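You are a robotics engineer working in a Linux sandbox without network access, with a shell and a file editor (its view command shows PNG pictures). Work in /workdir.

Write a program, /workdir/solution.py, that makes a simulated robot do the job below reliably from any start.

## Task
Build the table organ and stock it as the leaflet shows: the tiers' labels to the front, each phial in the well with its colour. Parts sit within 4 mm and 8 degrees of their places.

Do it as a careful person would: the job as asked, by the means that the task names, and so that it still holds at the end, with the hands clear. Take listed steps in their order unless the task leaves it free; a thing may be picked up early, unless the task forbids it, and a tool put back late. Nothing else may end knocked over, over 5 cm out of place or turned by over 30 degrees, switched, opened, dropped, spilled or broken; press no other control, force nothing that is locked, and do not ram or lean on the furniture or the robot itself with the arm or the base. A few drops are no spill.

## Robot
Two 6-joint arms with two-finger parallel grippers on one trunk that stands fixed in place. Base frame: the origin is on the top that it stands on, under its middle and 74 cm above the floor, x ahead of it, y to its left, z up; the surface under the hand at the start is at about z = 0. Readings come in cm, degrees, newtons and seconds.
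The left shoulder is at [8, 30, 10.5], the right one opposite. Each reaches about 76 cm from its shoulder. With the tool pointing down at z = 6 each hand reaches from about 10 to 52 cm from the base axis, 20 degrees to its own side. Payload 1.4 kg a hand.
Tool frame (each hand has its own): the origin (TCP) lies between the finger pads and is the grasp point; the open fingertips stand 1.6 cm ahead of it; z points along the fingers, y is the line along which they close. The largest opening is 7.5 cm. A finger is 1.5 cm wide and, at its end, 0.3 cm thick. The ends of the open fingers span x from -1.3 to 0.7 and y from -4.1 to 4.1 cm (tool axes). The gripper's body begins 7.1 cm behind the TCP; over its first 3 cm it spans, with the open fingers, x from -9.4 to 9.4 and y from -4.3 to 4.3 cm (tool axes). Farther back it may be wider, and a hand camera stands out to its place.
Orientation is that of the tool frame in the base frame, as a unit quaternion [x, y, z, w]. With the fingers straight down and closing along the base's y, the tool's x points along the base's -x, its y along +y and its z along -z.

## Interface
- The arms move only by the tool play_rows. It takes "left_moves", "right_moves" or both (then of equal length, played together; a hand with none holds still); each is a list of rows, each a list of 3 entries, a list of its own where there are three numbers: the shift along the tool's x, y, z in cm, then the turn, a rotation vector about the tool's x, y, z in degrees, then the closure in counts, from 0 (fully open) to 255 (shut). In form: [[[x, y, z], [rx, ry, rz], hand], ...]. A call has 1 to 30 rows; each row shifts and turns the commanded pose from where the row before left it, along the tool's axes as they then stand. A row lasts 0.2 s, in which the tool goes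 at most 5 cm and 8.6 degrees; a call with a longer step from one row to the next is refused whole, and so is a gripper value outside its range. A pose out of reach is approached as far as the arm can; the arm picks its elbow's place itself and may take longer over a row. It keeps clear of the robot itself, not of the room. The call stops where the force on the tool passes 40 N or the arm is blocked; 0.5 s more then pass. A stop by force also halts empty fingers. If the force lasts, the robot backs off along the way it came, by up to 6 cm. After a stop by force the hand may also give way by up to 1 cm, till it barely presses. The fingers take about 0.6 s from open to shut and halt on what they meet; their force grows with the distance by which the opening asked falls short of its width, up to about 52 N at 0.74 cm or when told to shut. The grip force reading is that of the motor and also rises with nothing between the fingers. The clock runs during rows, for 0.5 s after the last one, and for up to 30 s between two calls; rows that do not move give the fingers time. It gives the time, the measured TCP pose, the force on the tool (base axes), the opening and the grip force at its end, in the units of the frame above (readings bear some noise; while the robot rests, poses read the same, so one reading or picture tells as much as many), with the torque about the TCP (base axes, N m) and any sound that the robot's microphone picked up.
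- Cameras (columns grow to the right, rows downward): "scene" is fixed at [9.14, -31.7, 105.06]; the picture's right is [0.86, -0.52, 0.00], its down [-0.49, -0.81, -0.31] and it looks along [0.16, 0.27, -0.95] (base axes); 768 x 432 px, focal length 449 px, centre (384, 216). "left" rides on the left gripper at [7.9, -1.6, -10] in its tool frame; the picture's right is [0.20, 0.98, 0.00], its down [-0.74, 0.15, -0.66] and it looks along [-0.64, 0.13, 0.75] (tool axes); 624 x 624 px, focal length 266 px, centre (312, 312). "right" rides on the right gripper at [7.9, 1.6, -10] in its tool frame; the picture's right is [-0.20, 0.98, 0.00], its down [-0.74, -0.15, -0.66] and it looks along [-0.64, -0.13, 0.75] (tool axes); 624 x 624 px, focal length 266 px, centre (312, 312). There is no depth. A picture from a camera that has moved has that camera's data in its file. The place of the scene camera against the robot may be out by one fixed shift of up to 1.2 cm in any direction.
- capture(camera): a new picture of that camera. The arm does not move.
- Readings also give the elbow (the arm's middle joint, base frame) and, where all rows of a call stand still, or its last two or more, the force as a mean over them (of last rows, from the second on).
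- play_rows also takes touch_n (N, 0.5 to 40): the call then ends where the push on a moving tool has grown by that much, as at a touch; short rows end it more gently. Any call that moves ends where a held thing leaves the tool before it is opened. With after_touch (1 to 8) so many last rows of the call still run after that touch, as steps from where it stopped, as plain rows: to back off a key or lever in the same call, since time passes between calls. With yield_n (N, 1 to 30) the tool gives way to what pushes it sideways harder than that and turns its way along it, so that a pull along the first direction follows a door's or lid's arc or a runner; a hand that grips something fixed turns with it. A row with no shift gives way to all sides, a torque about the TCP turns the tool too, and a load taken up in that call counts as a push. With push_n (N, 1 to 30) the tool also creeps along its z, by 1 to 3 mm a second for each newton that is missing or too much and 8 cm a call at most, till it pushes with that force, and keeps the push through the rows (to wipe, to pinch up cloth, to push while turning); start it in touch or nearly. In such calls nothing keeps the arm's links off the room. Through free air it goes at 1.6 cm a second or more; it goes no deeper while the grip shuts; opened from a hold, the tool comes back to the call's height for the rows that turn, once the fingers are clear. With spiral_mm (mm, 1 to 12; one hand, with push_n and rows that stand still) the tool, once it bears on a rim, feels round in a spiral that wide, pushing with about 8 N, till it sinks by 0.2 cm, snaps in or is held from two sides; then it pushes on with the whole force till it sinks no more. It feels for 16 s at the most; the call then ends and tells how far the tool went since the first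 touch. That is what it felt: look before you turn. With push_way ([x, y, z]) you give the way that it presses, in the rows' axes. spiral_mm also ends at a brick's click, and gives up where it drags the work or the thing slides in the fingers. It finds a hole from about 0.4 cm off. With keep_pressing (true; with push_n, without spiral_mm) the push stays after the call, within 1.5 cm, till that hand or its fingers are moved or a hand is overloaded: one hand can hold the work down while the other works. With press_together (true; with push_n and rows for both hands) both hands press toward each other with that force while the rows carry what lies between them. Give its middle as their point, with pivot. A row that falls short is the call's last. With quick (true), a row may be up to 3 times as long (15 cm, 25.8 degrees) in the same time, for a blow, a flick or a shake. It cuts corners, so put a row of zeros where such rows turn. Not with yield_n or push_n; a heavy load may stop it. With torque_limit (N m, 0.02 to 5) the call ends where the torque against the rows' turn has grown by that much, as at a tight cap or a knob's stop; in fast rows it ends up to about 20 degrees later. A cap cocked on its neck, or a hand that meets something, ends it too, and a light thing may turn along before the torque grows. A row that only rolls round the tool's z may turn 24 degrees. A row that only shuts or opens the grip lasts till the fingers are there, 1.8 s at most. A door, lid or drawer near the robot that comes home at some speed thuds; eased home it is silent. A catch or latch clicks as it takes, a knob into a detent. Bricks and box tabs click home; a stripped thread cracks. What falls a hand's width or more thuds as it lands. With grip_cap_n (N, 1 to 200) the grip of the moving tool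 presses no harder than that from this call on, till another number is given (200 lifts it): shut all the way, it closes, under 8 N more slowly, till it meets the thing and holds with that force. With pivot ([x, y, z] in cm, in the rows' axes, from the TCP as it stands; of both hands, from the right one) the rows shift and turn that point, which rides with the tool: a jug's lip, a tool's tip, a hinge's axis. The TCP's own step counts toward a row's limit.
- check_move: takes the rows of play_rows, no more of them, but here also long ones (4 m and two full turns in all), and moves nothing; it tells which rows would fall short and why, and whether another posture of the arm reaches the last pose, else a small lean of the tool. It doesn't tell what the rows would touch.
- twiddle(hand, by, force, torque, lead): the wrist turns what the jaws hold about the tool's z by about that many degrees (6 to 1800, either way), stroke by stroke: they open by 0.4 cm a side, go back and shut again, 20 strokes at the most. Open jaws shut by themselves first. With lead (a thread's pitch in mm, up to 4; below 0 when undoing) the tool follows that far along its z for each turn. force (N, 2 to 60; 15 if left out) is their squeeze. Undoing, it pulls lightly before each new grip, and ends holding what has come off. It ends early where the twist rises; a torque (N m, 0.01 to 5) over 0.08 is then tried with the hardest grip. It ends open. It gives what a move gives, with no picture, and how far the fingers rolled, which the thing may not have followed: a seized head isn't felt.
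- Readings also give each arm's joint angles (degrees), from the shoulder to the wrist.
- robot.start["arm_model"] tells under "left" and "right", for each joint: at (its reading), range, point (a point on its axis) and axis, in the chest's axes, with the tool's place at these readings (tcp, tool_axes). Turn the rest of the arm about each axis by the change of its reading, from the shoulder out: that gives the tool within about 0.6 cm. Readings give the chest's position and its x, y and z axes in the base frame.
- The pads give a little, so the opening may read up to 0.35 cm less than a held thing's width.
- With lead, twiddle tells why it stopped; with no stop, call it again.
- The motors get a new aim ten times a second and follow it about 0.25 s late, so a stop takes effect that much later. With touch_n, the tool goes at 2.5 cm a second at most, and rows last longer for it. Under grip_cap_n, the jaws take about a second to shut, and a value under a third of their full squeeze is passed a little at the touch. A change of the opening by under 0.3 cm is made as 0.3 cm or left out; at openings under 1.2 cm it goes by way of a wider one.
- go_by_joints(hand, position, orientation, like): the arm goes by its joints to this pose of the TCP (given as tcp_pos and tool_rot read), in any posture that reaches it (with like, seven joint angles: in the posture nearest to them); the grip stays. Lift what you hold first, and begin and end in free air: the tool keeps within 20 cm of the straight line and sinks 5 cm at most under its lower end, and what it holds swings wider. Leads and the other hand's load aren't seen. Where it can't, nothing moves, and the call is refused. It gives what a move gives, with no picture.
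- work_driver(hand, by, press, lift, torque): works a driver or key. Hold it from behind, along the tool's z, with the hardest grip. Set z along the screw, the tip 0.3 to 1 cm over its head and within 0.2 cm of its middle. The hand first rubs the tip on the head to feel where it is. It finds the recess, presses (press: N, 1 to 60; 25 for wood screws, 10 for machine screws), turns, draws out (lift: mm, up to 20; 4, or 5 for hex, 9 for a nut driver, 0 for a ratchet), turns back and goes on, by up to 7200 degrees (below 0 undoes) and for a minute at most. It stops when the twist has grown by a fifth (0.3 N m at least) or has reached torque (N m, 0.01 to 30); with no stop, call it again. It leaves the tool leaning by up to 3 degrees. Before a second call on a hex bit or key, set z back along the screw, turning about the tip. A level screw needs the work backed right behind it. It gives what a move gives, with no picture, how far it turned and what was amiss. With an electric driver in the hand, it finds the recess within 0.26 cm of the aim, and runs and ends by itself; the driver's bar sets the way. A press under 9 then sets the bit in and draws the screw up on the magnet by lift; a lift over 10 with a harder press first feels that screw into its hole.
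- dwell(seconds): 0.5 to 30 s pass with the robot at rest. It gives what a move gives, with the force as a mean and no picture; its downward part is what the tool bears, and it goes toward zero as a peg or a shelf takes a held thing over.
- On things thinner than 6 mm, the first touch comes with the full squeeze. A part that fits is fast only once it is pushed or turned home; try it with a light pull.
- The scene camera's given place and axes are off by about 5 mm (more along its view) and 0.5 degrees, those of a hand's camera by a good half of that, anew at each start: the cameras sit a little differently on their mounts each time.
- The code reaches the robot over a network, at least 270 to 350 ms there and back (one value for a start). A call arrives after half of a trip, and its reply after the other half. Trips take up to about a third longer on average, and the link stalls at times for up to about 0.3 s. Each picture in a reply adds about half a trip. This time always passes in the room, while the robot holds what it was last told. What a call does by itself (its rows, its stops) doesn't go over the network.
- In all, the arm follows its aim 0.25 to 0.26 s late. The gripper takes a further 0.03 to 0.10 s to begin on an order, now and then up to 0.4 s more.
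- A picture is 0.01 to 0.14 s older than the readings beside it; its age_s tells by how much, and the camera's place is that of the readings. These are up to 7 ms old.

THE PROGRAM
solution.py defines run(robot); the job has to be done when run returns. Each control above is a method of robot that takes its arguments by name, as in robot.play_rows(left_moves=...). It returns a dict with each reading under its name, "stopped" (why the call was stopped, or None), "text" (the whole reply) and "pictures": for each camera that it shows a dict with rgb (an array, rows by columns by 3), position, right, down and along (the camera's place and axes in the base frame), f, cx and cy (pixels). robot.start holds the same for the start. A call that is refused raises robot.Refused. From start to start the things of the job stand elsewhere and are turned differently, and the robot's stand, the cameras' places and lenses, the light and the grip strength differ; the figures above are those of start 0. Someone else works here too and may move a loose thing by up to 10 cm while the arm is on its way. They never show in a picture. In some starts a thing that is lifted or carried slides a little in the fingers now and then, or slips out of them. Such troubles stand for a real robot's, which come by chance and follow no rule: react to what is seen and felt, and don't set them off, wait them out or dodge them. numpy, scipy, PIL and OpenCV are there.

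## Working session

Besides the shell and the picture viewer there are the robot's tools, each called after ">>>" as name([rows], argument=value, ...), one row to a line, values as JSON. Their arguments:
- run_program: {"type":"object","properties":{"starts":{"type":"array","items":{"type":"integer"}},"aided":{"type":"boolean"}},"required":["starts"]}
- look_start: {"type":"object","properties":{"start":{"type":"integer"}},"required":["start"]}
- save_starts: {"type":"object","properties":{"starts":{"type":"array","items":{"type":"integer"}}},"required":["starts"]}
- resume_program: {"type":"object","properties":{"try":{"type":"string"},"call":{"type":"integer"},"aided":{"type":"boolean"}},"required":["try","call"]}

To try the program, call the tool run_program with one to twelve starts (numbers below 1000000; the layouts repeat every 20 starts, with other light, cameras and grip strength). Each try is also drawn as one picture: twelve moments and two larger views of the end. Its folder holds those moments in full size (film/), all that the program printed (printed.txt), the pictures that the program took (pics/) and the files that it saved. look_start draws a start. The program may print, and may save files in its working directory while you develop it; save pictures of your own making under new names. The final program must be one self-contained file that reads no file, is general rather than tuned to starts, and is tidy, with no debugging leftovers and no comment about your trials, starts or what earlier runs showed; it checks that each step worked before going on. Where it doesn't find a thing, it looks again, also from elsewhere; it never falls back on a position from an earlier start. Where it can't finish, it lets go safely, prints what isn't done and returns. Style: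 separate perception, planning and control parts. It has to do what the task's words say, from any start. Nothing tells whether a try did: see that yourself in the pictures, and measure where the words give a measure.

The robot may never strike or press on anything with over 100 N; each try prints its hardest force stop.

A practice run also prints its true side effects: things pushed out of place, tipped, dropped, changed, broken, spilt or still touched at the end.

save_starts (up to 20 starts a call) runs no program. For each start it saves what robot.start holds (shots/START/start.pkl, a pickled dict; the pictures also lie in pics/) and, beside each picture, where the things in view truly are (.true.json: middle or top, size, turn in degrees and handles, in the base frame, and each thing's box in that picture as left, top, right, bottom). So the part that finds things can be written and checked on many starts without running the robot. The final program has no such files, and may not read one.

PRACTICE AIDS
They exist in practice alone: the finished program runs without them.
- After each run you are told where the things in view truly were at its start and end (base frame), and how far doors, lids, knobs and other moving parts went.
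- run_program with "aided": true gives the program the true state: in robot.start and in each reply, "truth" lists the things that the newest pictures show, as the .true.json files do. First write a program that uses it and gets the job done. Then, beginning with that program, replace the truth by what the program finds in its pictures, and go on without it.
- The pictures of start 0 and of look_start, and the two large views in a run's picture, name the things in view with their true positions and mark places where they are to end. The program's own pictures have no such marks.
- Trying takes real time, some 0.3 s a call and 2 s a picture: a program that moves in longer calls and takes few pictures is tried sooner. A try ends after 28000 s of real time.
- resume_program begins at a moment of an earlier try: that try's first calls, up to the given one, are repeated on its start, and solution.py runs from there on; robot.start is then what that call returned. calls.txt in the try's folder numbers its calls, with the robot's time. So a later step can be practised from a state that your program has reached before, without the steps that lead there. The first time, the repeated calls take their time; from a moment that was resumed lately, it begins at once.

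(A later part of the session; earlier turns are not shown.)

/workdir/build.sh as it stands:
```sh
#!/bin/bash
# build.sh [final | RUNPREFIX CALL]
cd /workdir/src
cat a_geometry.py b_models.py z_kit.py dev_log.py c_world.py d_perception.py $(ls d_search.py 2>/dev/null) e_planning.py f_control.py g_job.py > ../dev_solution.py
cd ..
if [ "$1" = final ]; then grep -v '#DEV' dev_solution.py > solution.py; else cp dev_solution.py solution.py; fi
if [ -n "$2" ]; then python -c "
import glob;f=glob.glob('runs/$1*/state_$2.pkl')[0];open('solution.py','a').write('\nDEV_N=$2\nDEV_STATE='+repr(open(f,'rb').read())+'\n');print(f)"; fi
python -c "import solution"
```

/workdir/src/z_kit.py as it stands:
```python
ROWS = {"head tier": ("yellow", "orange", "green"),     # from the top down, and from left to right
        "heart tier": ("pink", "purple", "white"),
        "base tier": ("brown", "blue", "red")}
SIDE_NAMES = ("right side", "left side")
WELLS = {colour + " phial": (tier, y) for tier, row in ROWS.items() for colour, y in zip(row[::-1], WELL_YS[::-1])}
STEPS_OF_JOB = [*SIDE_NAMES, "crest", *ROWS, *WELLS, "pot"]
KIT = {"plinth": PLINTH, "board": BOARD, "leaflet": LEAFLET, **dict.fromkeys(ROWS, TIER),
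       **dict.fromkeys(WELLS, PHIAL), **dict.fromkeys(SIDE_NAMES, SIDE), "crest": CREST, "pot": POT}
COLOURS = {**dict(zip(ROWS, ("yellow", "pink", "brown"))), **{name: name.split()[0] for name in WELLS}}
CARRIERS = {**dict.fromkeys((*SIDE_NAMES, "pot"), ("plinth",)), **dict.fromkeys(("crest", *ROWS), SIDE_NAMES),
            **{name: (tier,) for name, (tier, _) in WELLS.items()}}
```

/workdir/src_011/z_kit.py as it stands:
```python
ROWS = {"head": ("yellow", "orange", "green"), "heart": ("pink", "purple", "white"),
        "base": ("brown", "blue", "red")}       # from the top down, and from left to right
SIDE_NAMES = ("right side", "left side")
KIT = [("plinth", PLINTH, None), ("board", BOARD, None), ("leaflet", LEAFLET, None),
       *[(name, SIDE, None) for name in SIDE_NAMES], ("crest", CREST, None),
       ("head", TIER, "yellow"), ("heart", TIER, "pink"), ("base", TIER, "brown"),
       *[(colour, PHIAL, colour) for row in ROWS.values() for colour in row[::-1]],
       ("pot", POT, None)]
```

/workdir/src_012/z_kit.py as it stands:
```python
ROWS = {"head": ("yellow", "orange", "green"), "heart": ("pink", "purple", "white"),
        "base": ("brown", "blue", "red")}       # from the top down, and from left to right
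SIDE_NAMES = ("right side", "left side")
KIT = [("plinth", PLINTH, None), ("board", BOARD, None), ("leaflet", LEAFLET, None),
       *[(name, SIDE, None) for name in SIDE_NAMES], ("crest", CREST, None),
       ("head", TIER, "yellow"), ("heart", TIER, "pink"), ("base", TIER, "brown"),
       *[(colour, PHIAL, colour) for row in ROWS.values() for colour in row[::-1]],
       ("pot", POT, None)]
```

```bash
cd /workdir && cat src/d_search.py mock.py lg.sh
```

```text
# ======================================================================================
# Perception: finding things
# ======================================================================================

BEARINGS = unit(RANDOM.normal(size=(400, 3)))
FOUND = 0.78        # the rating that a pose needs


def in_work_area(points, extra=0):
    """Which points are in front of the robot and near enough to an arm."""
    ahead, aside = points[:, X] - 6, abs(points[:, Y]) - 30
    return (ahead > 2) & (aside < 35) & (np.hypot(ahead, aside) < 59 + extra)


@lru_cache(maxsize=None)
def aspects(shape):
    """For each bearing from the part: edge samples, their tangents and spots that show from there."""
    def some(shown, count):
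        shown = np.flatnonzero(shown) if shown.any() else np.arange(len(shown))
        return shown[((np.arange(count) + 0.5) * len(shown) / count).astype(int)]

    rows = []
    for eye in shape.middle + 30 * BEARINGS:
        points, tangents = shape.edges_from(eye)
        edges = some(~shape.hides(eye, points), 20 + int(4 * shape.radius))
        rows.append((points[edges], tangents[edges], some(~shape.hides(eye, shape.spots), 14)))
    return [np.array(column) for column in zip(*rows)]


class Search:
    """Looks for one thing in several pictures at once, by trying poses."""

    def __init__(self, world, thing, pictures):
        self.world, self.thing, self.shape, self.pictures = world, thing, thing.shape, pictures
        self.others = [other for other in world.known() if other is not thing and not other.missed]
        names, self.paint_of = np.unique(thing.paints, return_inverse=True)
        self.edges = {picture: self.unexplained(picture) for picture in pictures}
        self.paints = {picture: np.array([picture.paint_map(name) for name in names]) * self.edges[picture].free
                       for picture in pictures}

    def unexplained(self, picture):
        """The picture's edges, but for those of the known things and the leaflet's print."""
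        cells, normals = [np.zeros((2, 0), int)], [np.zeros((0, 2))]
        free = picture.free.astype(np.uint8)
        for other in self.others:
            if other.shape is LEAFLET:
                sheet = carry(other.pose, LEAFLET.points)
                sheet = picture.project(sheet[carry(inverse(picture.camera), sheet)[:, Z] > 2])
                if len(sheet):
                    cv2.fillConvexPoly(free, cv2.convexHull(sheet.astype(np.int32)), 0)
            if other not in picture.explained:
                points, tangents = picture.edge_samples(other.shape, other.pose, 2)
                points, tangents = carry(other.pose, points), tangents @ other.pose[:3, :3].T
                seen = self.world.visible(picture, points)
                picture.explained[other] = (picture.cells(picture.project(points[seen])),
                                            picture.normals(points[seen], tangents[seen]))
            cells.append(picture.explained[other][0])
            normals.append(picture.explained[other][1])
        return picture.edges.without(np.hstack(cells), np.vstack(normals), free > 0)

    def stances(self, count, tumbled):
        """Random attitudes and heights: at rest on the table, the board or the plinth, or any at all."""
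        rests = np.array(self.shape.rests)
        rests = rests[RANDOM.integers(len(rests), size=count) * (RANDOM.random(count) < 0.6)]
        heights = RANDOM.choice((0, BOARD_TOP, BOARD_TOP, BOARD_TOP + PLINTH_TOP), count)
        if tumbled:
            lean = RANDOM.choice((0, 0.1, 0.5), (count, 1)) * RANDOM.normal(size=(count, 6)) * [0, 0, 0, 1, 1, 0]
            rests = self.shape.grounded(nudge(rests, lean))
            heights = np.where(RANDOM.random(count) < 0.3, RANDOM.uniform(0, 12, count), heights)
        return shift(z=heights) @ turn(Z, RANDOM.uniform(0, 360, count)) @ rests

    def guesses(self, poses):
        """Slides each pose sideways till one of its spots lies on a pixel of that spot's paint."""
        found = []
        for picture, some in zip(self.pictures, np.array_split(poses, len(self.pictures))):
            spots = RANDOM.integers(len(self.paint_of), size=len(some))
            pixels = np.zeros((len(some), 2))
            busy = self.edges[picture].blurred(8).max(0) / 255
            for paint, likeness in enumerate(self.paints[picture]):
                sums = np.cumsum((likeness * busy) ** 2)
                drawn = self.paint_of[spots] == paint
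                cells = np.searchsorted(sums, sums[-1] * RANDOM.random(drawn.sum()))
                pixels[drawn] = np.transpose(np.unravel_index(cells, likeness.shape)[::-1])
            rays = np.c_[(pixels - picture.centre) / picture.focal, np.ones(len(some))] @ picture.camera[:3, :3].T
            offsets = carry(some, self.shape.spots[spots, None])[:, 0] - picture.camera[:3, 3]
            slides = rays * offsets[:, Z:] / np.minimum(rays[:, Z:], -0.01) - offsets
            found.append(shift(*slides.T[:2]) @ some)
        return np.concatenate(found)

    def rough(self, poses, reach=None):
        """Scores by the paints, and with a reach by the edges too, as if nothing stood in the way."""
        points, tangents, spots = aspects(self.shape)
        back, paint, edge = inverse(poses), np.array([[0], [0.5]]), np.array([[0], [0.5]])
        for picture in self.pictures:
            cameras, free = back @ picture.camera, self.edges[picture].free
            bearing = (np.float32(cameras[:, :3, 3] - self.shape.middle) @ np.float32(BEARINGS.T)).argmax(1)
            cells = picture.cells(picture.project(self.shape.spots[spots[bearing]], cameras))
            likeness = self.paints[picture][(self.paint_of[spots[bearing]], *cells)] / 255
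            paint = paint + [likeness.mean(1), free[cells].mean(1)]
            if reach:
                normals = picture.normals(points[bearing], tangents[bearing], cameras)
                cells = picture.cells(picture.project(points[bearing], cameras))
                edge = edge + [self.edges[picture].near(cells, normals, reach).mean(1), free[cells].mean(1)]
        return edge[0] / edge[1] + 0.6 * paint[0] / paint[1]

    def possible(self, poses):
        """Which poses keep the part in the work area, and out of the table and of the known things."""
        inside = in_work_area(carry(poses, self.shape.middle[None])[:, 0], 18 * (self.shape is LEAFLET))
        if self.others:
            space = Space([(other.shape, other.pose) for other in self.others])
            inside[inside] = space.gap(poses[inside], np.c_[self.shape.core, 0 * self.shape.core[:, 0]]) > 0
        return inside

    def distinct(self, poses, scores, count, apart):
        """The best poses, with none close to a better one."""
        corners = np.sort(carry(poses, self.shape.corners), 1)
        corners = corners.mean(1, keepdims=True) if self.shape.round else corners
        left, chosen = np.argsort(-scores), []
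        while len(left) and len(chosen) < count:
            chosen.append(left[0])
            left = left[(abs(corners[left] - corners[left[0]]).max((1, 2)) > apart)
                        | (poses[left, :3, Z] @ poses[left[0], :3, Z] < 0.9)]
        return poses[chosen]

    def jitter(self, poses, scale):
        """Random neighbours; they turn about the part's middle."""
        middle = shift(*self.shape.middle)
        return nudge(poses @ middle, scale * RANDOM.normal(size=poses.shape[:-2] + (6,))) @ inverse(middle)

    def climb(self, poses, scale, count, rate):
        """Moves each pose to the best of its neighbours."""
        tried = self.jitter(np.repeat(poses[:, None], count, 1), scale * (np.arange(count) > 0)[:, None])
        scores = rate(tried.reshape(-1, 4, 4)).reshape(-1, count)
        return tried[np.arange(len(poses)), scores.argmax(1)], scores.max(1)

    def rater(self, pose):
        """A function that rates the edges and paints at poses near this one, by what shows of it."""
        shown = []
        for picture in self.pictures:
            points, tangents = picture.edge_samples(self.shape, pose, 5)
            both = np.vstack([points, self.shape.spots])
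            seen = self.world.visible(picture, carry(pose, both), self.thing)
            seen &= self.edges[picture].free[picture.cells(picture.project(carry(pose, both)))]
            seen &= ~self.shape.hides((inverse(pose) @ picture.camera)[:3, 3], both)
            edges, spots = np.split(seen, [len(points)])
            normals = picture.normals(points[edges], tangents[edges], inverse(pose) @ picture.camera)
            shown.append((picture, points[edges], normals, np.flatnonzero(spots)))

        def rate(poses, reach):
            edge, paint = 0, 0
            for picture, points, normals, spots in shown:
                cameras = inverse(poses) @ picture.camera
                edge += self.edges[picture].near(picture.cells(picture.project(points, cameras)),
                                                 normals, reach).sum(-1)
                cells = picture.cells(picture.project(self.shape.spots[spots], cameras))
                paint += self.paints[picture][(self.paint_of[spots], *cells)].sum(-1) / 255
            return (edge / (sum(len(each[1]) for each in shown) + 2 * self.shape.radius),
                    paint / (sum(len(each[3]) for each in shown) + 2))
        return rate

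    def best(self, tumbled, seeds=(), rating=FOUND):
        """The pose that fits best, or None if none fits well."""
        shape = self.shape
        scale = spread(1, 60 / shape.radius) * (0.6 if tumbled else np.array([1, 1, 0, 0, 0, 1]))
        poses = self.guesses(self.stances((20000 if shape.round else 60000) * (1 + tumbled), tumbled))
        poses = poses[self.possible(poses)]
        if not len(poses):
            return None
        poses = poses[np.argsort(-self.rough(poses))[:8000 * (1 + tumbled)]]
        poses = np.array([*self.distinct(poses, self.rough(poses, 8), 120, 1.5), *seeds])
        for step, reach, kept in ((0.7, 8, 80), (0.5, 8, 50), (0.4, 4, 30), (0.25, 4, 15), (0.2, 4, 6)):
            for _ in range(1 + 2 * tumbled):
                poses, scores = self.climb(poses, step * scale, 30, lambda some: self.rough(some, reach))
            poses = self.distinct(poses, (scores + self.upright(poses)) * self.possible(poses), kept, 0.7)
        best = (rating, None)
        tried = []  #DEV
        for pose in poses:
            for steps in (((0.3, 4), (0.2, 4), (0.15, 2)), ((0.1, 2), (0.07, 2), (0.05, 2))) * (1 + tumbled):
                rate = self.rater(pose)
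                for step, reach in steps:
                    pose = self.climb(pose[None], step * scale, 60,
                                      lambda some: np.dot((1, 0.4), rate(some, reach)))[0][0]
            edge, paint = rate(pose, 2)
            tried.append((round(edge + 0.4 * paint, 2), round(edge, 2), carry(pose, shape.middle[None])[0], round(np.degrees(np.arctan2(pose[1, 0], pose[0, 0]))), round(pose[2, 2], 2)))  #DEV
            if edge > 0.55 and edge + 0.4 * paint > rating and self.possible(pose[None])[0]:
                best = max(best, (edge + 0.4 * paint + self.upright(pose), pose), key=lambda each: each[0])
        log("  search", self.thing.name, "FOUND" if best[1] is not None else "none", int(tumbled), *max(tried, key=lambda t: t[0]))  #DEV
        return best[1]

    @staticmethod
    def upright(poses):
        """A bonus for standing the right way up."""
        return 0.1 * (poses[..., Z, Z] > 0.8)


def anchor(world, picture):
    """Looks for the plinth; if it shows, it tells where the board is and how the camera is turned."""
    plinth, board = world["plinth"], world["board"]
    seen = Search(world, plinth, [picture]).best(True)
    if seen is None or seen[Z, Z] < 0.98:
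        return
    level = shift(*seen[:2, 3], BOARD_TOP) @ turn(Z, np.degrees(np.arctan2(seen[1, 0], seen[0, 0])))
    world.put(plinth, level, spread((4, 4, 0.02), (0.15, 0.15, 8)))
    world.put(board, level, np.zeros(6))
    world.rewrite(board.slots, world.own_rows(plinth.slots), spread((0.15, 0.15, 0.01), (0.03, 0.03, 0.3)))
    world.assume(world.relative_rows(picture, [plinth]), twist_between(level, seen), spread(0.4, 1))
    world.observe(picture)


def locate(world, thing, pictures, tumbled, rating):
    """Searches the pictures for a missing thing, and puts it where it is found."""
    seeds = [world["board"].pose @ rack for rack in thing.shape.racks] + [thing.pose] * thing.missed
    pose = Search(world, thing, pictures).best(tumbled, seeds, rating)
    if pose is None:
        return
    if thing.missed:
        pose = nearest_twin(thing.shape, pose, thing.pose)
        if length(carry(pose, thing.shape.corners) - carry(thing.pose, thing.shape.corners)).max() < 0.3:
            thing.missed = False
            return
    world.put(thing, pose, TUMBLED if tumbled or thing.missed else STANDING)
    for picture in pictures:
        picture.explained.pop(thing, None)
        world.read_colours(picture, thing)
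    world.sort_phials()


# mock.py [drop=p] starts... : kinematic mock, belief = truth
import pickle,json,sys,time,os
src=open('dev_solution.py').read();os.makedirs('/tmp/mk',exist_ok=True)
exec(src)
OPT=dict(a.split('=') for a in sys.argv[1:] if '=' in a);DROP=float(OPT.get('drop',0));VERB=int(OPT.get('v',0))
OUT=[]
def log(*a):
    s=' '.join(map(str,a))
    if VERB>1 or s.split()[0] in('MOVE','TROUBLE','SET','MISSING','DROP','HIT'): OUT.append(s)
record=record_look=dev_save=lambda *a:0
def truth(s):
    T={}
    for c in ['scene','left','right']:
        for t in json.load(open(f'/workdir/shots/{s}/pics/000_{c}.true.json'))['things']: T[(t['name'],tuple(t['centre']))]=t
    o={}
    for t in sorted(T.values(),key=lambda t:t['centre'][1]):
        k=[k for k in('plinth','side','crest','tier','phial','pot') if k in t['name']]
        if not k: continue
        k=k[0];n=t['name'].split()[0]+' '+k if k in('tier','phial') else k
        if k=='side': n='left side' if 'right side' in o else 'right side'
        o[n]=shift(*t['centre'][:2],0 if t['tilt']>60 else t['foot_top_z'][0])@turn(Z,t['yaw']+90)@KIT[n].rests[1 if t['tilt']>60 else 0]
        if t['tilt']>60: o[n]=shift(*(np.array(t['centre'])-carry(o[n],KIT[n].middle[None])[0])*[1,1,0])@o[n]
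    P=shift(*(o['right side'][:3,3]-[1,14.5,0]))
    o['plinth']=o['board']=P;o['leaflet']=shift(P[0,3]+18.5,P[1,3]-1)@LEAFLET.rests[0]
    nominal={**{n:P@shift(x,y) for n,x,y in(('head tier',1,-20.5),('heart tier',1,-28.3),('base tier',1,-36.1))}}
    for n in KIT:
        if n not in o:
            sp=Space(solids_of(o));c=[P@shift(x,y) for x in(-8.5,-2.3,3.9) for y in(25,31,37)];o[n]=max(c,key=lambda T:sp.gap(shift(z=2)@T,np.zeros((1,4))));print('not in truth',n,o[n][:3,3])
    return o
class Pic: pass
class Robot:
    class Refused(Exception): pass
    def __init__(s,n):
        s.start=pickle.load(open(f'/workdir/shots/{n}/start.pkl','rb'));s.state={k:v for k,v in s.start.items() if k!='pictures'};s.t=0;s.n=0;s.mingap=9
    def play_rows(s,left_moves=None,right_moves=None,**o):
        name='left' if left_moves else 'right';rows=left_moves or right_moves;w=JOB.world;arm=w.arms[name=='right'];s.n+=1
        T=arm.reading.copy();Ts=[]
        assert 1<=len(rows)<=30
        for d,r,g in rows:
            if length(np.array(d))>5 or length(np.array(r))>8.6: raise s.Refused(f'step {d} {r}')
            T=T@nudge(np.eye(4),np.r_[d,np.radians(r)]);Ts.append(T)
        s.t+=0.2*len(rows)+.9;DEV['t']=s.t;st=s.state
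        J=arm.linkage.backward(np.array(Ts));tools=arm.tool(J)
        if arm.linkage.margin(J).min()<-5: log('HIT range',arm.linkage.margin(J).min())
        st[name+'_tcp_pos']=T[:3,3];st[name+'_tool_rot']=Rotation.from_matrix(T[:3,:3]).as_quat()
        st[name+'_gripper_width']=7.5*(1-g/255) if g<255 else (JOB.move.grip.width if arm.load or 'grip_cap_n' in o else 0)
        lay=w.layout();tg=JOB.move.thing.name if JOB.move else None
        gap=arm_gap(arm,Space(solids_of(lay,tg)+[(FIXTURES,np.eye(4)),(IDLE_HAND,arm.other.tool())]),J,tools,hand_balls(st[name+'_gripper_width'],arm.sign)).min()
        s.mingap=min(s.mingap,gap)
        if gap<.1:
            gs={n:arm_gap(arm,Space([x]),J,tools,hand_balls(st[name+'_gripper_width'],arm.sign)).min() for n,x in [*((n,(KIT[n],p)) for n,p in lay.items() if n!=tg),('fix',(FIXTURES,np.eye(4))),('other',(IDLE_HAND,arm.other.tool()))]}
            log('HIT hand',name,round(gap,2),min(gs,key=gs.get),len(rows),tools[-1][:3,3])
        if arm.load and len(rows)>8 and 'touch_n' not in o and RANDOM.random()<DROP:
            th=arm.load;st[name+'_gripper_width']=0;c=carry(tools[RANDOM.integers(len(tools))]@th.local,th.shape.middle[None])[0]
            for k in range(3000):
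                rest=th.shape.rests[RANDOM.integers(len(th.shape.rests))];p=turn(Z,RANDOM.uniform(0,360))@rest
                p=shift(*(c+RANDOM.normal(size=3)*(2+k/100)-carry(p,th.shape.middle[None])[0])[:2],RANDOM.choice([0,1.2,2.79]))@p
                sp=Space(solids_of(lay));g0=sp.gap(p,th.shape.hull)
                if -.05<g0<.1 and sp.gap(shift(z=.6)@p,th.shape.hull)>.4 and sp.gap(p@shift(*th.shape.middle)@np.linalg.inv(p)@np.eye(4)*0+shift(*carry(p,th.shape.middle[None])[0][:2],carry(p,th.shape.corners)[:,2].min()),np.zeros((1,4)))<.05: break
            TRUTH[th.name]=p;log('DROP',th.name,carry(p,th.shape.middle[None])[0],p[2,:3])
        return dict(st,t=s.t,stopped=None)
def look(self,arm):
    p=View(arm);w=self.world
    if w['plinth'].local is None:
        for n in('plinth','board'): w.put(w[n],TRUTH[n],STANDING)
    p.matched={t:.7 for t in w.known()};p.over_board=inverse(w['board'].pose)@p.camera;self.last_picture=p;self.robot.n+=1
    for t in w.known():
        if t.shape is TIER and t.label_votes==0 and RANDOM.random()<.5: t.label_votes=1
    return p
Driver.look=look
def locate(w,t,pics,tumbled,rating):
    w.put(t,TRUTH[t.name],STANDING)
    if t.shape is PHIAL: t.cap_misses=[[float(n!=t.name) for n in WELLS]]
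World.sight_fingers=lambda *a:0
_init=Job.__init__
def init(s,r):
    global JOB;JOB=s;_init(s,r)
Job.__init__=init
for s in [int(a) for a in sys.argv[1:] if '=' not in a]:
    TRUTH=truth(s);OUT.clear();t0=time.time();r=Robot(s);RANDOM=np.random.default_rng(s+int(OPT.get('seed',0)))
    print('==',s,end=' ');run(r)
    print(f'  cpu {time.time()-t0:.0f}s sim {r.t:.0f}s calls {r.n} gap {r.mingap:.2f}')
    for l in OUT:
        if VERB or not(l.startswith('MOVE') and 'final' in l): print('   ',l)
    sys.stdout.flush()
#!/bin/bash
# lg.sh run : short log
grep -E 'MOVE|TROUBLE|MISSING|SLID|STOP|SOUND|SET DOWN|placed|!' runs/$1*/log.txt | cut -c1-${2:-140}
```

```bash
cd /workdir && ./build.sh && wc -l solution.py && free -m
```

```text
2343 solution.py
               total        used        free      shared  buff/cache   available
Mem:            3984         362        3351          13         497        3622
Swap:              0           0           0
```

>>> run_program(starts=[22,40,43,45,47,56])

```text
start 22: the program ran to its end; ended at 456 s after 249 calls; force stops 0; side effects: pupil crest is still touched; picture: runs/016_start22/film.png
truly, at the start (base frame, cm): stepped organ side middle [34.5, 0.5, 8.7], turned -90.0 degrees; stepped organ side middle [34.5, 5.0, 8.7], turned -90.0 degrees; organ crest board middle [48.5, -28.4, 2.2], turned -90.0 degrees; base note tier middle [34.5, -42.3, 2.1], turned -180.0 degrees; brown capped phial middle [31.2, 17.0, 4.2], turned -90.0 degrees; blue capped phial middle [37.4, 23.0, 4.2], turned -90.0 degrees; red capped phial middle [25.0, 11.0, 4.2], turned -90.0 degrees; heart note tier middle [34.5, -50.1, 2.1], turned -180.0 degrees; pink capped phial middle [38.6, 9.3, 4.2],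 turned -58.0 degrees; purple capped phial middle [25.0, 23.0, 4.2], turned -90.0 degrees; white capped phial middle [31.2, 11.0, 4.2], turned -90.0 degrees; head note tier middle [34.5, -34.5, 2.1], turned -180.0 degrees; yellow capped phial middle [37.4, 18.2, 4.2], turned -134.0 degrees; orange capped phial middle [25.0, 17.0, 4.2], turned -90.0 degrees; green capped phial middle [31.2, 23.0, 4.2], turned -90.0 degrees; china blotter pot middle [44.9, 11.4, 4.3], turned -60.0 degrees
truly, at the end (base frame, cm): stepped organ side middle [35.4, -22.8, 10.3], turned -90.0 degrees; stepped organ side middle [35.8, -6.4, 11.0], turned -90.0 degrees; organ crest board middle [23.7, -33.3, 22.6], turned -180.0 degrees; base note tier middle [34.5, -42.3, 2.1], turned 180.0 degrees; blue capped phial middle [37.4, 23.0, 4.2], turned -90.0 degrees; heart note tier middle [34.5, -50.1, 2.1], turned 180.0 degrees; purple capped phial middle [25.0, 23.0, 4.2], turned -90.0 degrees; head note tier middle [34.5, -34.5, 2.1], turned 180.0 degrees; yellow capped phial middle [37.4, 18.2, 4.2], turned -135.0 degrees; green capped phial middle [31.2, 23.0, 4.2], turned -90.0 degrees; table organ plinth middle [33.5, -14.0, 2.6], turned -90.0 degrees; organ parts board middle [34.5, -14.0, 1.2], turned -90.0 degrees; purple t-shirt middle [19.5, 61.2, 2.6], its own corners (two of the hem, then the upper outer ends) [[14.0, 58.9, 0.6], [16.6, 63.6, 0.2], [20.4, 57.8, 0.1], [19.3, 75.8, 0.7]], the middle of its top edge [23.5, 65.0, 0.2], 20% lying open; table organ leaflet middle [62.3, -15.3, 13.3], turned -91.0 degrees
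Stopped: there is no place to set the crest down
Not done: left side, crest, head tier, heart tier, base tier, green phial, orange phial, yellow phial, white phial, purple phial, pink phial, red phial, blue phial, brown phial, pot

start 40: the program ran to its end; ended at 899 s after 352 calls; force stops 0; side effects: none; picture: runs/016_start40/film.png
truly, at the start (base frame, cm): stepped organ side middle [34.5, 5.5, 8.7], turned -90.0 degrees; stepped organ side middle [34.5, 10.0, 8.7], turned -90.0 degrees; organ crest board middle [34.5, -23.5, 3.4], turned 0.0 degrees; base note tier middle [34.5, -37.3, 2.1], turned -180.0 degrees; brown capped phial middle [31.2, 22.0, 4.2], turned -90.0 degrees; blue capped phial middle [37.4, 28.0, 4.2], turned -90.0 degrees; red capped phial middle [24.8, 17.9, 4.2], turned -90.0 degrees; heart note tier middle [34.5, -45.1, 2.1], turned -180.0 degrees; pink capped phial middle [35.7, 16.6, 4.2], turned -45.0 degrees; purple capped phial middle [24.5, 29.3, 4.2], turned 31.0 degrees; white capped phial middle [31.2, 16.0, 4.2], turned -90.0 degrees; head note tier middle [34.5, -29.5, 2.1], turned -180.0 degrees; yellow capped phial middle [37.4, 22.0, 4.2], turned -90.0 degrees; orange capped phial middle [25.0, 22.0, 4.2], turned -90.0 degrees; green capped phial middle [31.2, 28.0, 4.2], turned -90.0 degrees; china blotter pot middle [46.3, 20.1, 4.3], turned 162.0 degrees
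truly, at the end (base frame, cm): stepped organ side middle [35.5, -18.2, 10.3], turned -90.0 degrees; stepped organ side middle [35.5, -0.2, 10.3], turned -90.0 degrees; organ crest board middle [42.9, -9.3, 17.5], turned 90.0 degrees; base note tier middle [34.5, -37.3, 2.1], turned -180.0 degrees; blue capped phial middle [37.4, 28.0, 4.2], turned -90.0 degrees; heart note tier middle [34.5, -45.1, 2.1], turned -180.0 degrees; pink capped phial middle [35.7, 16.6, 4.2], turned -45.0 degrees; purple capped phial middle [24.5, 29.3, 4.2], turned 31.0 degrees; white capped phial middle [31.2, 16.0, 4.2], turned -90.0 degrees; head note tier middle [34.5, -29.5, 2.1], turned -180.0 degrees; yellow capped phial middle [37.4, 22.0, 4.2], turned -90.0 degrees; china blotter pot middle [46.3, 20.1, 4.3], turned 162.0 degrees; table organ plinth middle [33.5, -9.0, 2.6], turned -90.0 degrees; organ parts board middle [34.5, -9.0, 1.2], turned -90.0 degrees; table organ leaflet middle [61.5, -20.9, 13.3], turned -91.0 degrees; purple t-shirt middle [19.5, 66.2, 2.6], its own corners (two of the hem, then the upper outer ends) [[14.0, 63.9, 0.6], [16.6, 68.6, 0.2], [20.4, 62.8, 0.1], [19.3, 80.8, 0.7]], the middle of its top edge [23.5, 70.0, 0.2], 20% lying open
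Stopped: the crest isn't where it was
Not done: crest, head tier, heart tier, base tier, green phial, orange phial, yellow phial, white phial, purple phial, pink phial, red phial, blue phial, brown phial, pot

start 43: the program ran to its end; ended at 968 s after 555 calls; force stops 0; side effects: none; picture: runs/016_start43/film.png
truly, at the start (base frame, cm): stepped organ side middle [29.5, 0.5, 8.7], turned -90.0 degrees; stepped organ side middle [29.5, 5.0, 8.7], turned -90.0 degrees; organ crest board middle [29.5, -28.5, 3.4], turned 0.0 degrees; base note tier middle [29.5, -42.3, 2.1], turned -180.0 degrees; brown capped phial middle [25.6, 16.1, 4.2], turned 92.0 degrees; blue capped phial middle [32.4, 23.0, 4.2], turned -90.0 degrees; red capped phial middle [20.0, 11.0, 4.2], turned -90.0 degrees; heart note tier middle [29.5, -50.1, 2.1], turned -180.0 degrees; pink capped phial middle [33.0, 10.0, 4.2], turned 4.0 degrees; purple capped phial middle [20.0, 23.0, 4.2], turned -90.0 degrees; white capped phial middle [26.5, 9.9, 4.2], turned 38.0 degrees; head note tier middle [29.5, -34.5, 2.1], turned -180.0 degrees; yellow capped phial middle [32.9, 15.6, 4.2], turned 12.0 degrees; orange capped phial middle [20.0, 17.0, 4.2], turned -90.0 degrees; green capped phial middle [26.2, 23.0, 4.2], turned -90.0 degrees; china blotter pot middle [40.7, 14.1, 4.3], turned -58.0 degrees
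truly, at the end (base frame, cm): stepped organ side middle [30.5, -22.8, 10.3], turned -90.0 degrees; stepped organ side middle [30.5, -5.2, 10.3], turned -90.0 degrees; organ crest board middle [37.9, -14.1, 17.5], turned 90.0 degrees; base note tier middle [24.3, -14.1, 6.1], turned -90.0 degrees; brown capped phial middle [24.4, -9.2, 8.7], turned 100.0 degrees; blue capped phial middle [24.4, -14.2, 8.7], turned -101.0 degrees; red capped phial middle [24.4, -19.0, 8.7], turned -146.0 degrees; heart note tier middle [29.4, -14.0, 8.7], turned -90.0 degrees; pink capped phial middle [29.5, -9.0, 11.3], turned 14.0 degrees; purple capped phial middle [29.5, -14.0, 11.3], turned -170.0 degrees; white capped phial middle [29.4, -18.9, 11.3], turned -12.0 degrees; head note tier middle [34.3, -14.1, 11.3], turned -90.0 degrees; yellow capped phial middle [34.4, -9.2, 13.9], turned -56.0 degrees; orange capped phial middle [34.3, -14.2, 13.9], turned -158.0 degrees; green capped phial middle [34.2, -19.2, 13.9], turned -56.0 degrees; china blotter pot middle [19.3, -14.0, 5.9], turned -45.0 degrees
The organ is built and stocked.

start 45: the program ran to its end; ended at 1096 s after 669 calls; force stops 0; side effects: pupil pot is still touched; picture: runs/016_start45/film.png
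truly, at the start (base frame, cm): stepped organ side middle [29.5, 0.5, 8.7], turned -90.0 degrees; stepped organ side middle [29.5, 5.0, 8.7], turned -90.0 degrees; organ crest board middle [29.5, -28.5, 3.4], turned 0.0 degrees; base note tier middle [29.5, -42.3, 2.1], turned -180.0 degrees; brown capped phial middle [26.2, 17.0, 4.2], turned -90.0 degrees; blue capped phial middle [32.4, 23.0, 4.2], turned -90.0 degrees; red capped phial middle [20.0, 11.0, 4.2], turned -90.0 degrees; heart note tier middle [33.8, -50.3, 2.1], turned 13.0 degrees; pink capped phial middle [32.4, 11.0, 4.2], turned -90.0 degrees; purple capped phial middle [20.0, 23.0, 4.2], turned -90.0 degrees; head note tier middle [29.5, -34.5, 2.1], turned -180.0 degrees; yellow capped phial middle [32.4, 17.0, 4.2], turned -90.0 degrees; orange capped phial middle [20.0, 17.0, 4.2], turned -90.0 degrees; green capped phial middle [27.5, 22.7, 4.2], turned 147.0 degrees; china blotter pot middle [42.4, 19.2, 4.3], turned 52.0 degrees; table organ leaflet middle [55.7, -16.1, 13.3], turned -88.0 degrees
truly, at the end (base frame, cm): stepped organ side middle [30.5, -22.8, 10.3], turned -90.0 degrees; stepped organ side middle [30.5, -5.1, 10.3], turned -90.0 degrees; organ crest board middle [38.0, -14.1, 17.5], turned 90.0 degrees; base note tier middle [24.3, -14.0, 6.1], turned -90.0 degrees; brown capped phial middle [24.3, -9.0, 8.7], turned -88.0 degrees; blue capped phial middle [24.4, -14.0, 8.7], turned -96.0 degrees; red capped phial middle [24.4, -18.9, 8.7], turned -140.0 degrees; heart note tier middle [29.3, -14.0, 8.7], turned -90.0 degrees; pink capped phial middle [29.3, -9.0, 11.3], turned -72.0 degrees; purple capped phial middle [29.4, -14.0, 11.3], turned -159.0 degrees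; white capped phial middle [29.4, -19.0, 11.3], turned -150.0 degrees; head note tier middle [34.4, -14.0, 11.3], turned -90.0 degrees; yellow capped phial middle [34.4, -9.0, 13.9], turned -170.0 degrees; orange capped phial middle [34.4, -13.9, 13.9], turned -163.0 degrees; green capped phial middle [34.5, -18.9, 13.9], turned 77.0 degrees; china blotter pot middle [26.3, 32.9, 21.8], turned 62.0 degrees
Stopped: there is no place to set the pot down
Not done: pot

start 47: the program ran to its end; ended at 927 s after 526 calls; force stops 0; side effects: none; picture: runs/016_start47/film.png
truly, at the start (base frame, cm): stepped organ side middle [34.5, 10.5, 8.7], turned -90.0 degrees; stepped organ side middle [34.5, 15.0, 8.7], turned -90.0 degrees; organ crest board middle [34.5, -18.5, 3.4], turned 0.0 degrees; base note tier middle [34.5, -32.3, 2.1], turned -180.0 degrees; brown capped phial middle [31.2, 27.0, 4.2], turned -90.0 degrees; blue capped phial middle [37.4, 33.0, 4.2], turned -90.0 degrees; red capped phial middle [26.5, 21.9, 4.2], turned 126.0 degrees; heart note tier middle [33.5, -41.0, 2.1], turned -171.0 degrees; pink capped phial middle [37.4, 21.0, 4.2], turned -90.0 degrees; purple capped phial middle [25.0, 33.0, 4.2], turned -90.0 degrees; white capped phial middle [31.2, 21.0, 4.2], turned -90.0 degrees; head note tier middle [34.5, -24.5, 2.1], turned -180.0 degrees; yellow capped phial middle [36.1, 25.4, 4.2], turned 96.0 degrees; orange capped phial middle [25.0, 27.0, 4.2], turned -90.0 degrees; green capped phial middle [31.2, 33.0, 4.2], turned -90.0 degrees; china blotter pot middle [43.6, 20.8, 4.3], turned 9.0 degrees
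truly, at the end (base frame, cm): stepped organ side middle [35.5, -12.8, 10.3], turned -90.0 degrees; stepped organ side middle [35.5, 4.8, 10.3], turned -90.0 degrees; organ crest board middle [42.9, -3.9, 17.5], turned 90.0 degrees; base note tier middle [29.4, -4.0, 6.1], turned -90.0 degrees; brown capped phial middle [29.4, 0.9, 8.7], turned -116.0 degrees; blue capped phial middle [29.4, -4.1, 8.7], turned -112.0 degrees; red capped phial middle [29.4, -9.0, 8.7], turned 76.0 degrees; heart note tier middle [34.3, -4.0, 8.7], turned -90.0 degrees; pink capped phial middle [34.4, 0.9, 11.3], turned -90.0 degrees; purple capped phial middle [34.3, -4.1, 11.3], turned -151.0 degrees; white capped phial middle [34.4, -9.1, 11.3], turned -103.0 degrees; head note tier middle [39.3, -4.0, 11.3], turned -90.0 degrees; yellow capped phial middle [39.3, 0.9, 13.9], turned 116.0 degrees; orange capped phial middle [39.3, -4.1, 13.9], turned -44.0 degrees; green capped phial middle [39.2, -9.1, 13.9], turned -97.0 degrees; china blotter pot middle [24.3, -4.0, 5.9], turned 24.0 degrees
The organ is built and stocked.

start 56: the program ran to its end; ended at 1154 s after 662 calls; force stops 0; side effects: none; picture: runs/016_start56/film.png
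truly, at the start (base frame, cm): stepped organ side middle [34.5, 5.5, 8.7], turned -90.0 degrees; stepped organ side middle [34.5, 10.0, 8.7], turned -90.0 degrees; organ crest board middle [34.5, -23.5, 3.4], turned 0.0 degrees; base note tier middle [34.5, -37.3, 2.1], turned -180.0 degrees; brown capped phial middle [31.2, 22.0, 4.2], turned -90.0 degrees; blue capped phial middle [37.4, 28.0, 4.2], turned -90.0 degrees; red capped phial middle [26.4, 16.9, 4.2], turned -61.0 degrees; heart note tier middle [34.5, -45.1, 2.1], turned -180.0 degrees; pink capped phial middle [37.4, 16.0, 4.2], turned -90.0 degrees; purple capped phial middle [26.2, 26.7, 4.2], turned -106.0 degrees; white capped phial middle [31.2, 16.0, 4.2], turned -90.0 degrees; head note tier middle [34.5, -29.5, 2.1], turned -180.0 degrees; yellow capped phial middle [37.4, 22.0, 4.2], turned -90.0 degrees; orange capped phial middle [25.0, 22.0, 4.2], turned -90.0 degrees; green capped phial middle [31.2, 28.0, 4.2], turned -90.0 degrees; china blotter pot middle [52.3, 17.4, 1.4], turned -90.0 degrees
truly, at the end (base frame, cm): stepped organ side middle [35.5, -17.8, 10.3], turned -90.0 degrees; stepped organ side middle [35.5, -0.2, 10.3], turned -90.0 degrees; organ crest board middle [42.9, -9.1, 17.5], turned 90.0 degrees; base note tier middle [29.3, -9.0, 6.1], turned -90.0 degrees; brown capped phial middle [29.4, -4.0, 8.7], turned -88.0 degrees; blue capped phial middle [29.3, -8.9, 8.7], turned -100.0 degrees; red capped phial middle [29.4, -13.9, 8.7], turned -105.0 degrees; heart note tier middle [34.3, -9.1, 8.7], turned -90.0 degrees; pink capped phial middle [34.4, -4.1, 11.3], turned -84.0 degrees; purple capped phial middle [34.4, -9.1, 11.3], turned -146.0 degrees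; white capped phial middle [34.4, -14.1, 11.3], turned -107.0 degrees; head note tier middle [39.3, -9.1, 11.3], turned -90.0 degrees; yellow capped phial middle [39.3, -4.1, 13.9], turned -96.0 degrees; orange capped phial middle [39.4, -9.1, 13.9], turned 174.0 degrees; green capped phial middle [39.3, -14.1, 13.9], turned -142.0 degrees; china blotter pot middle [24.3, -9.0, 5.9], turned -154.0 degrees
The organ is built and stocked.
```

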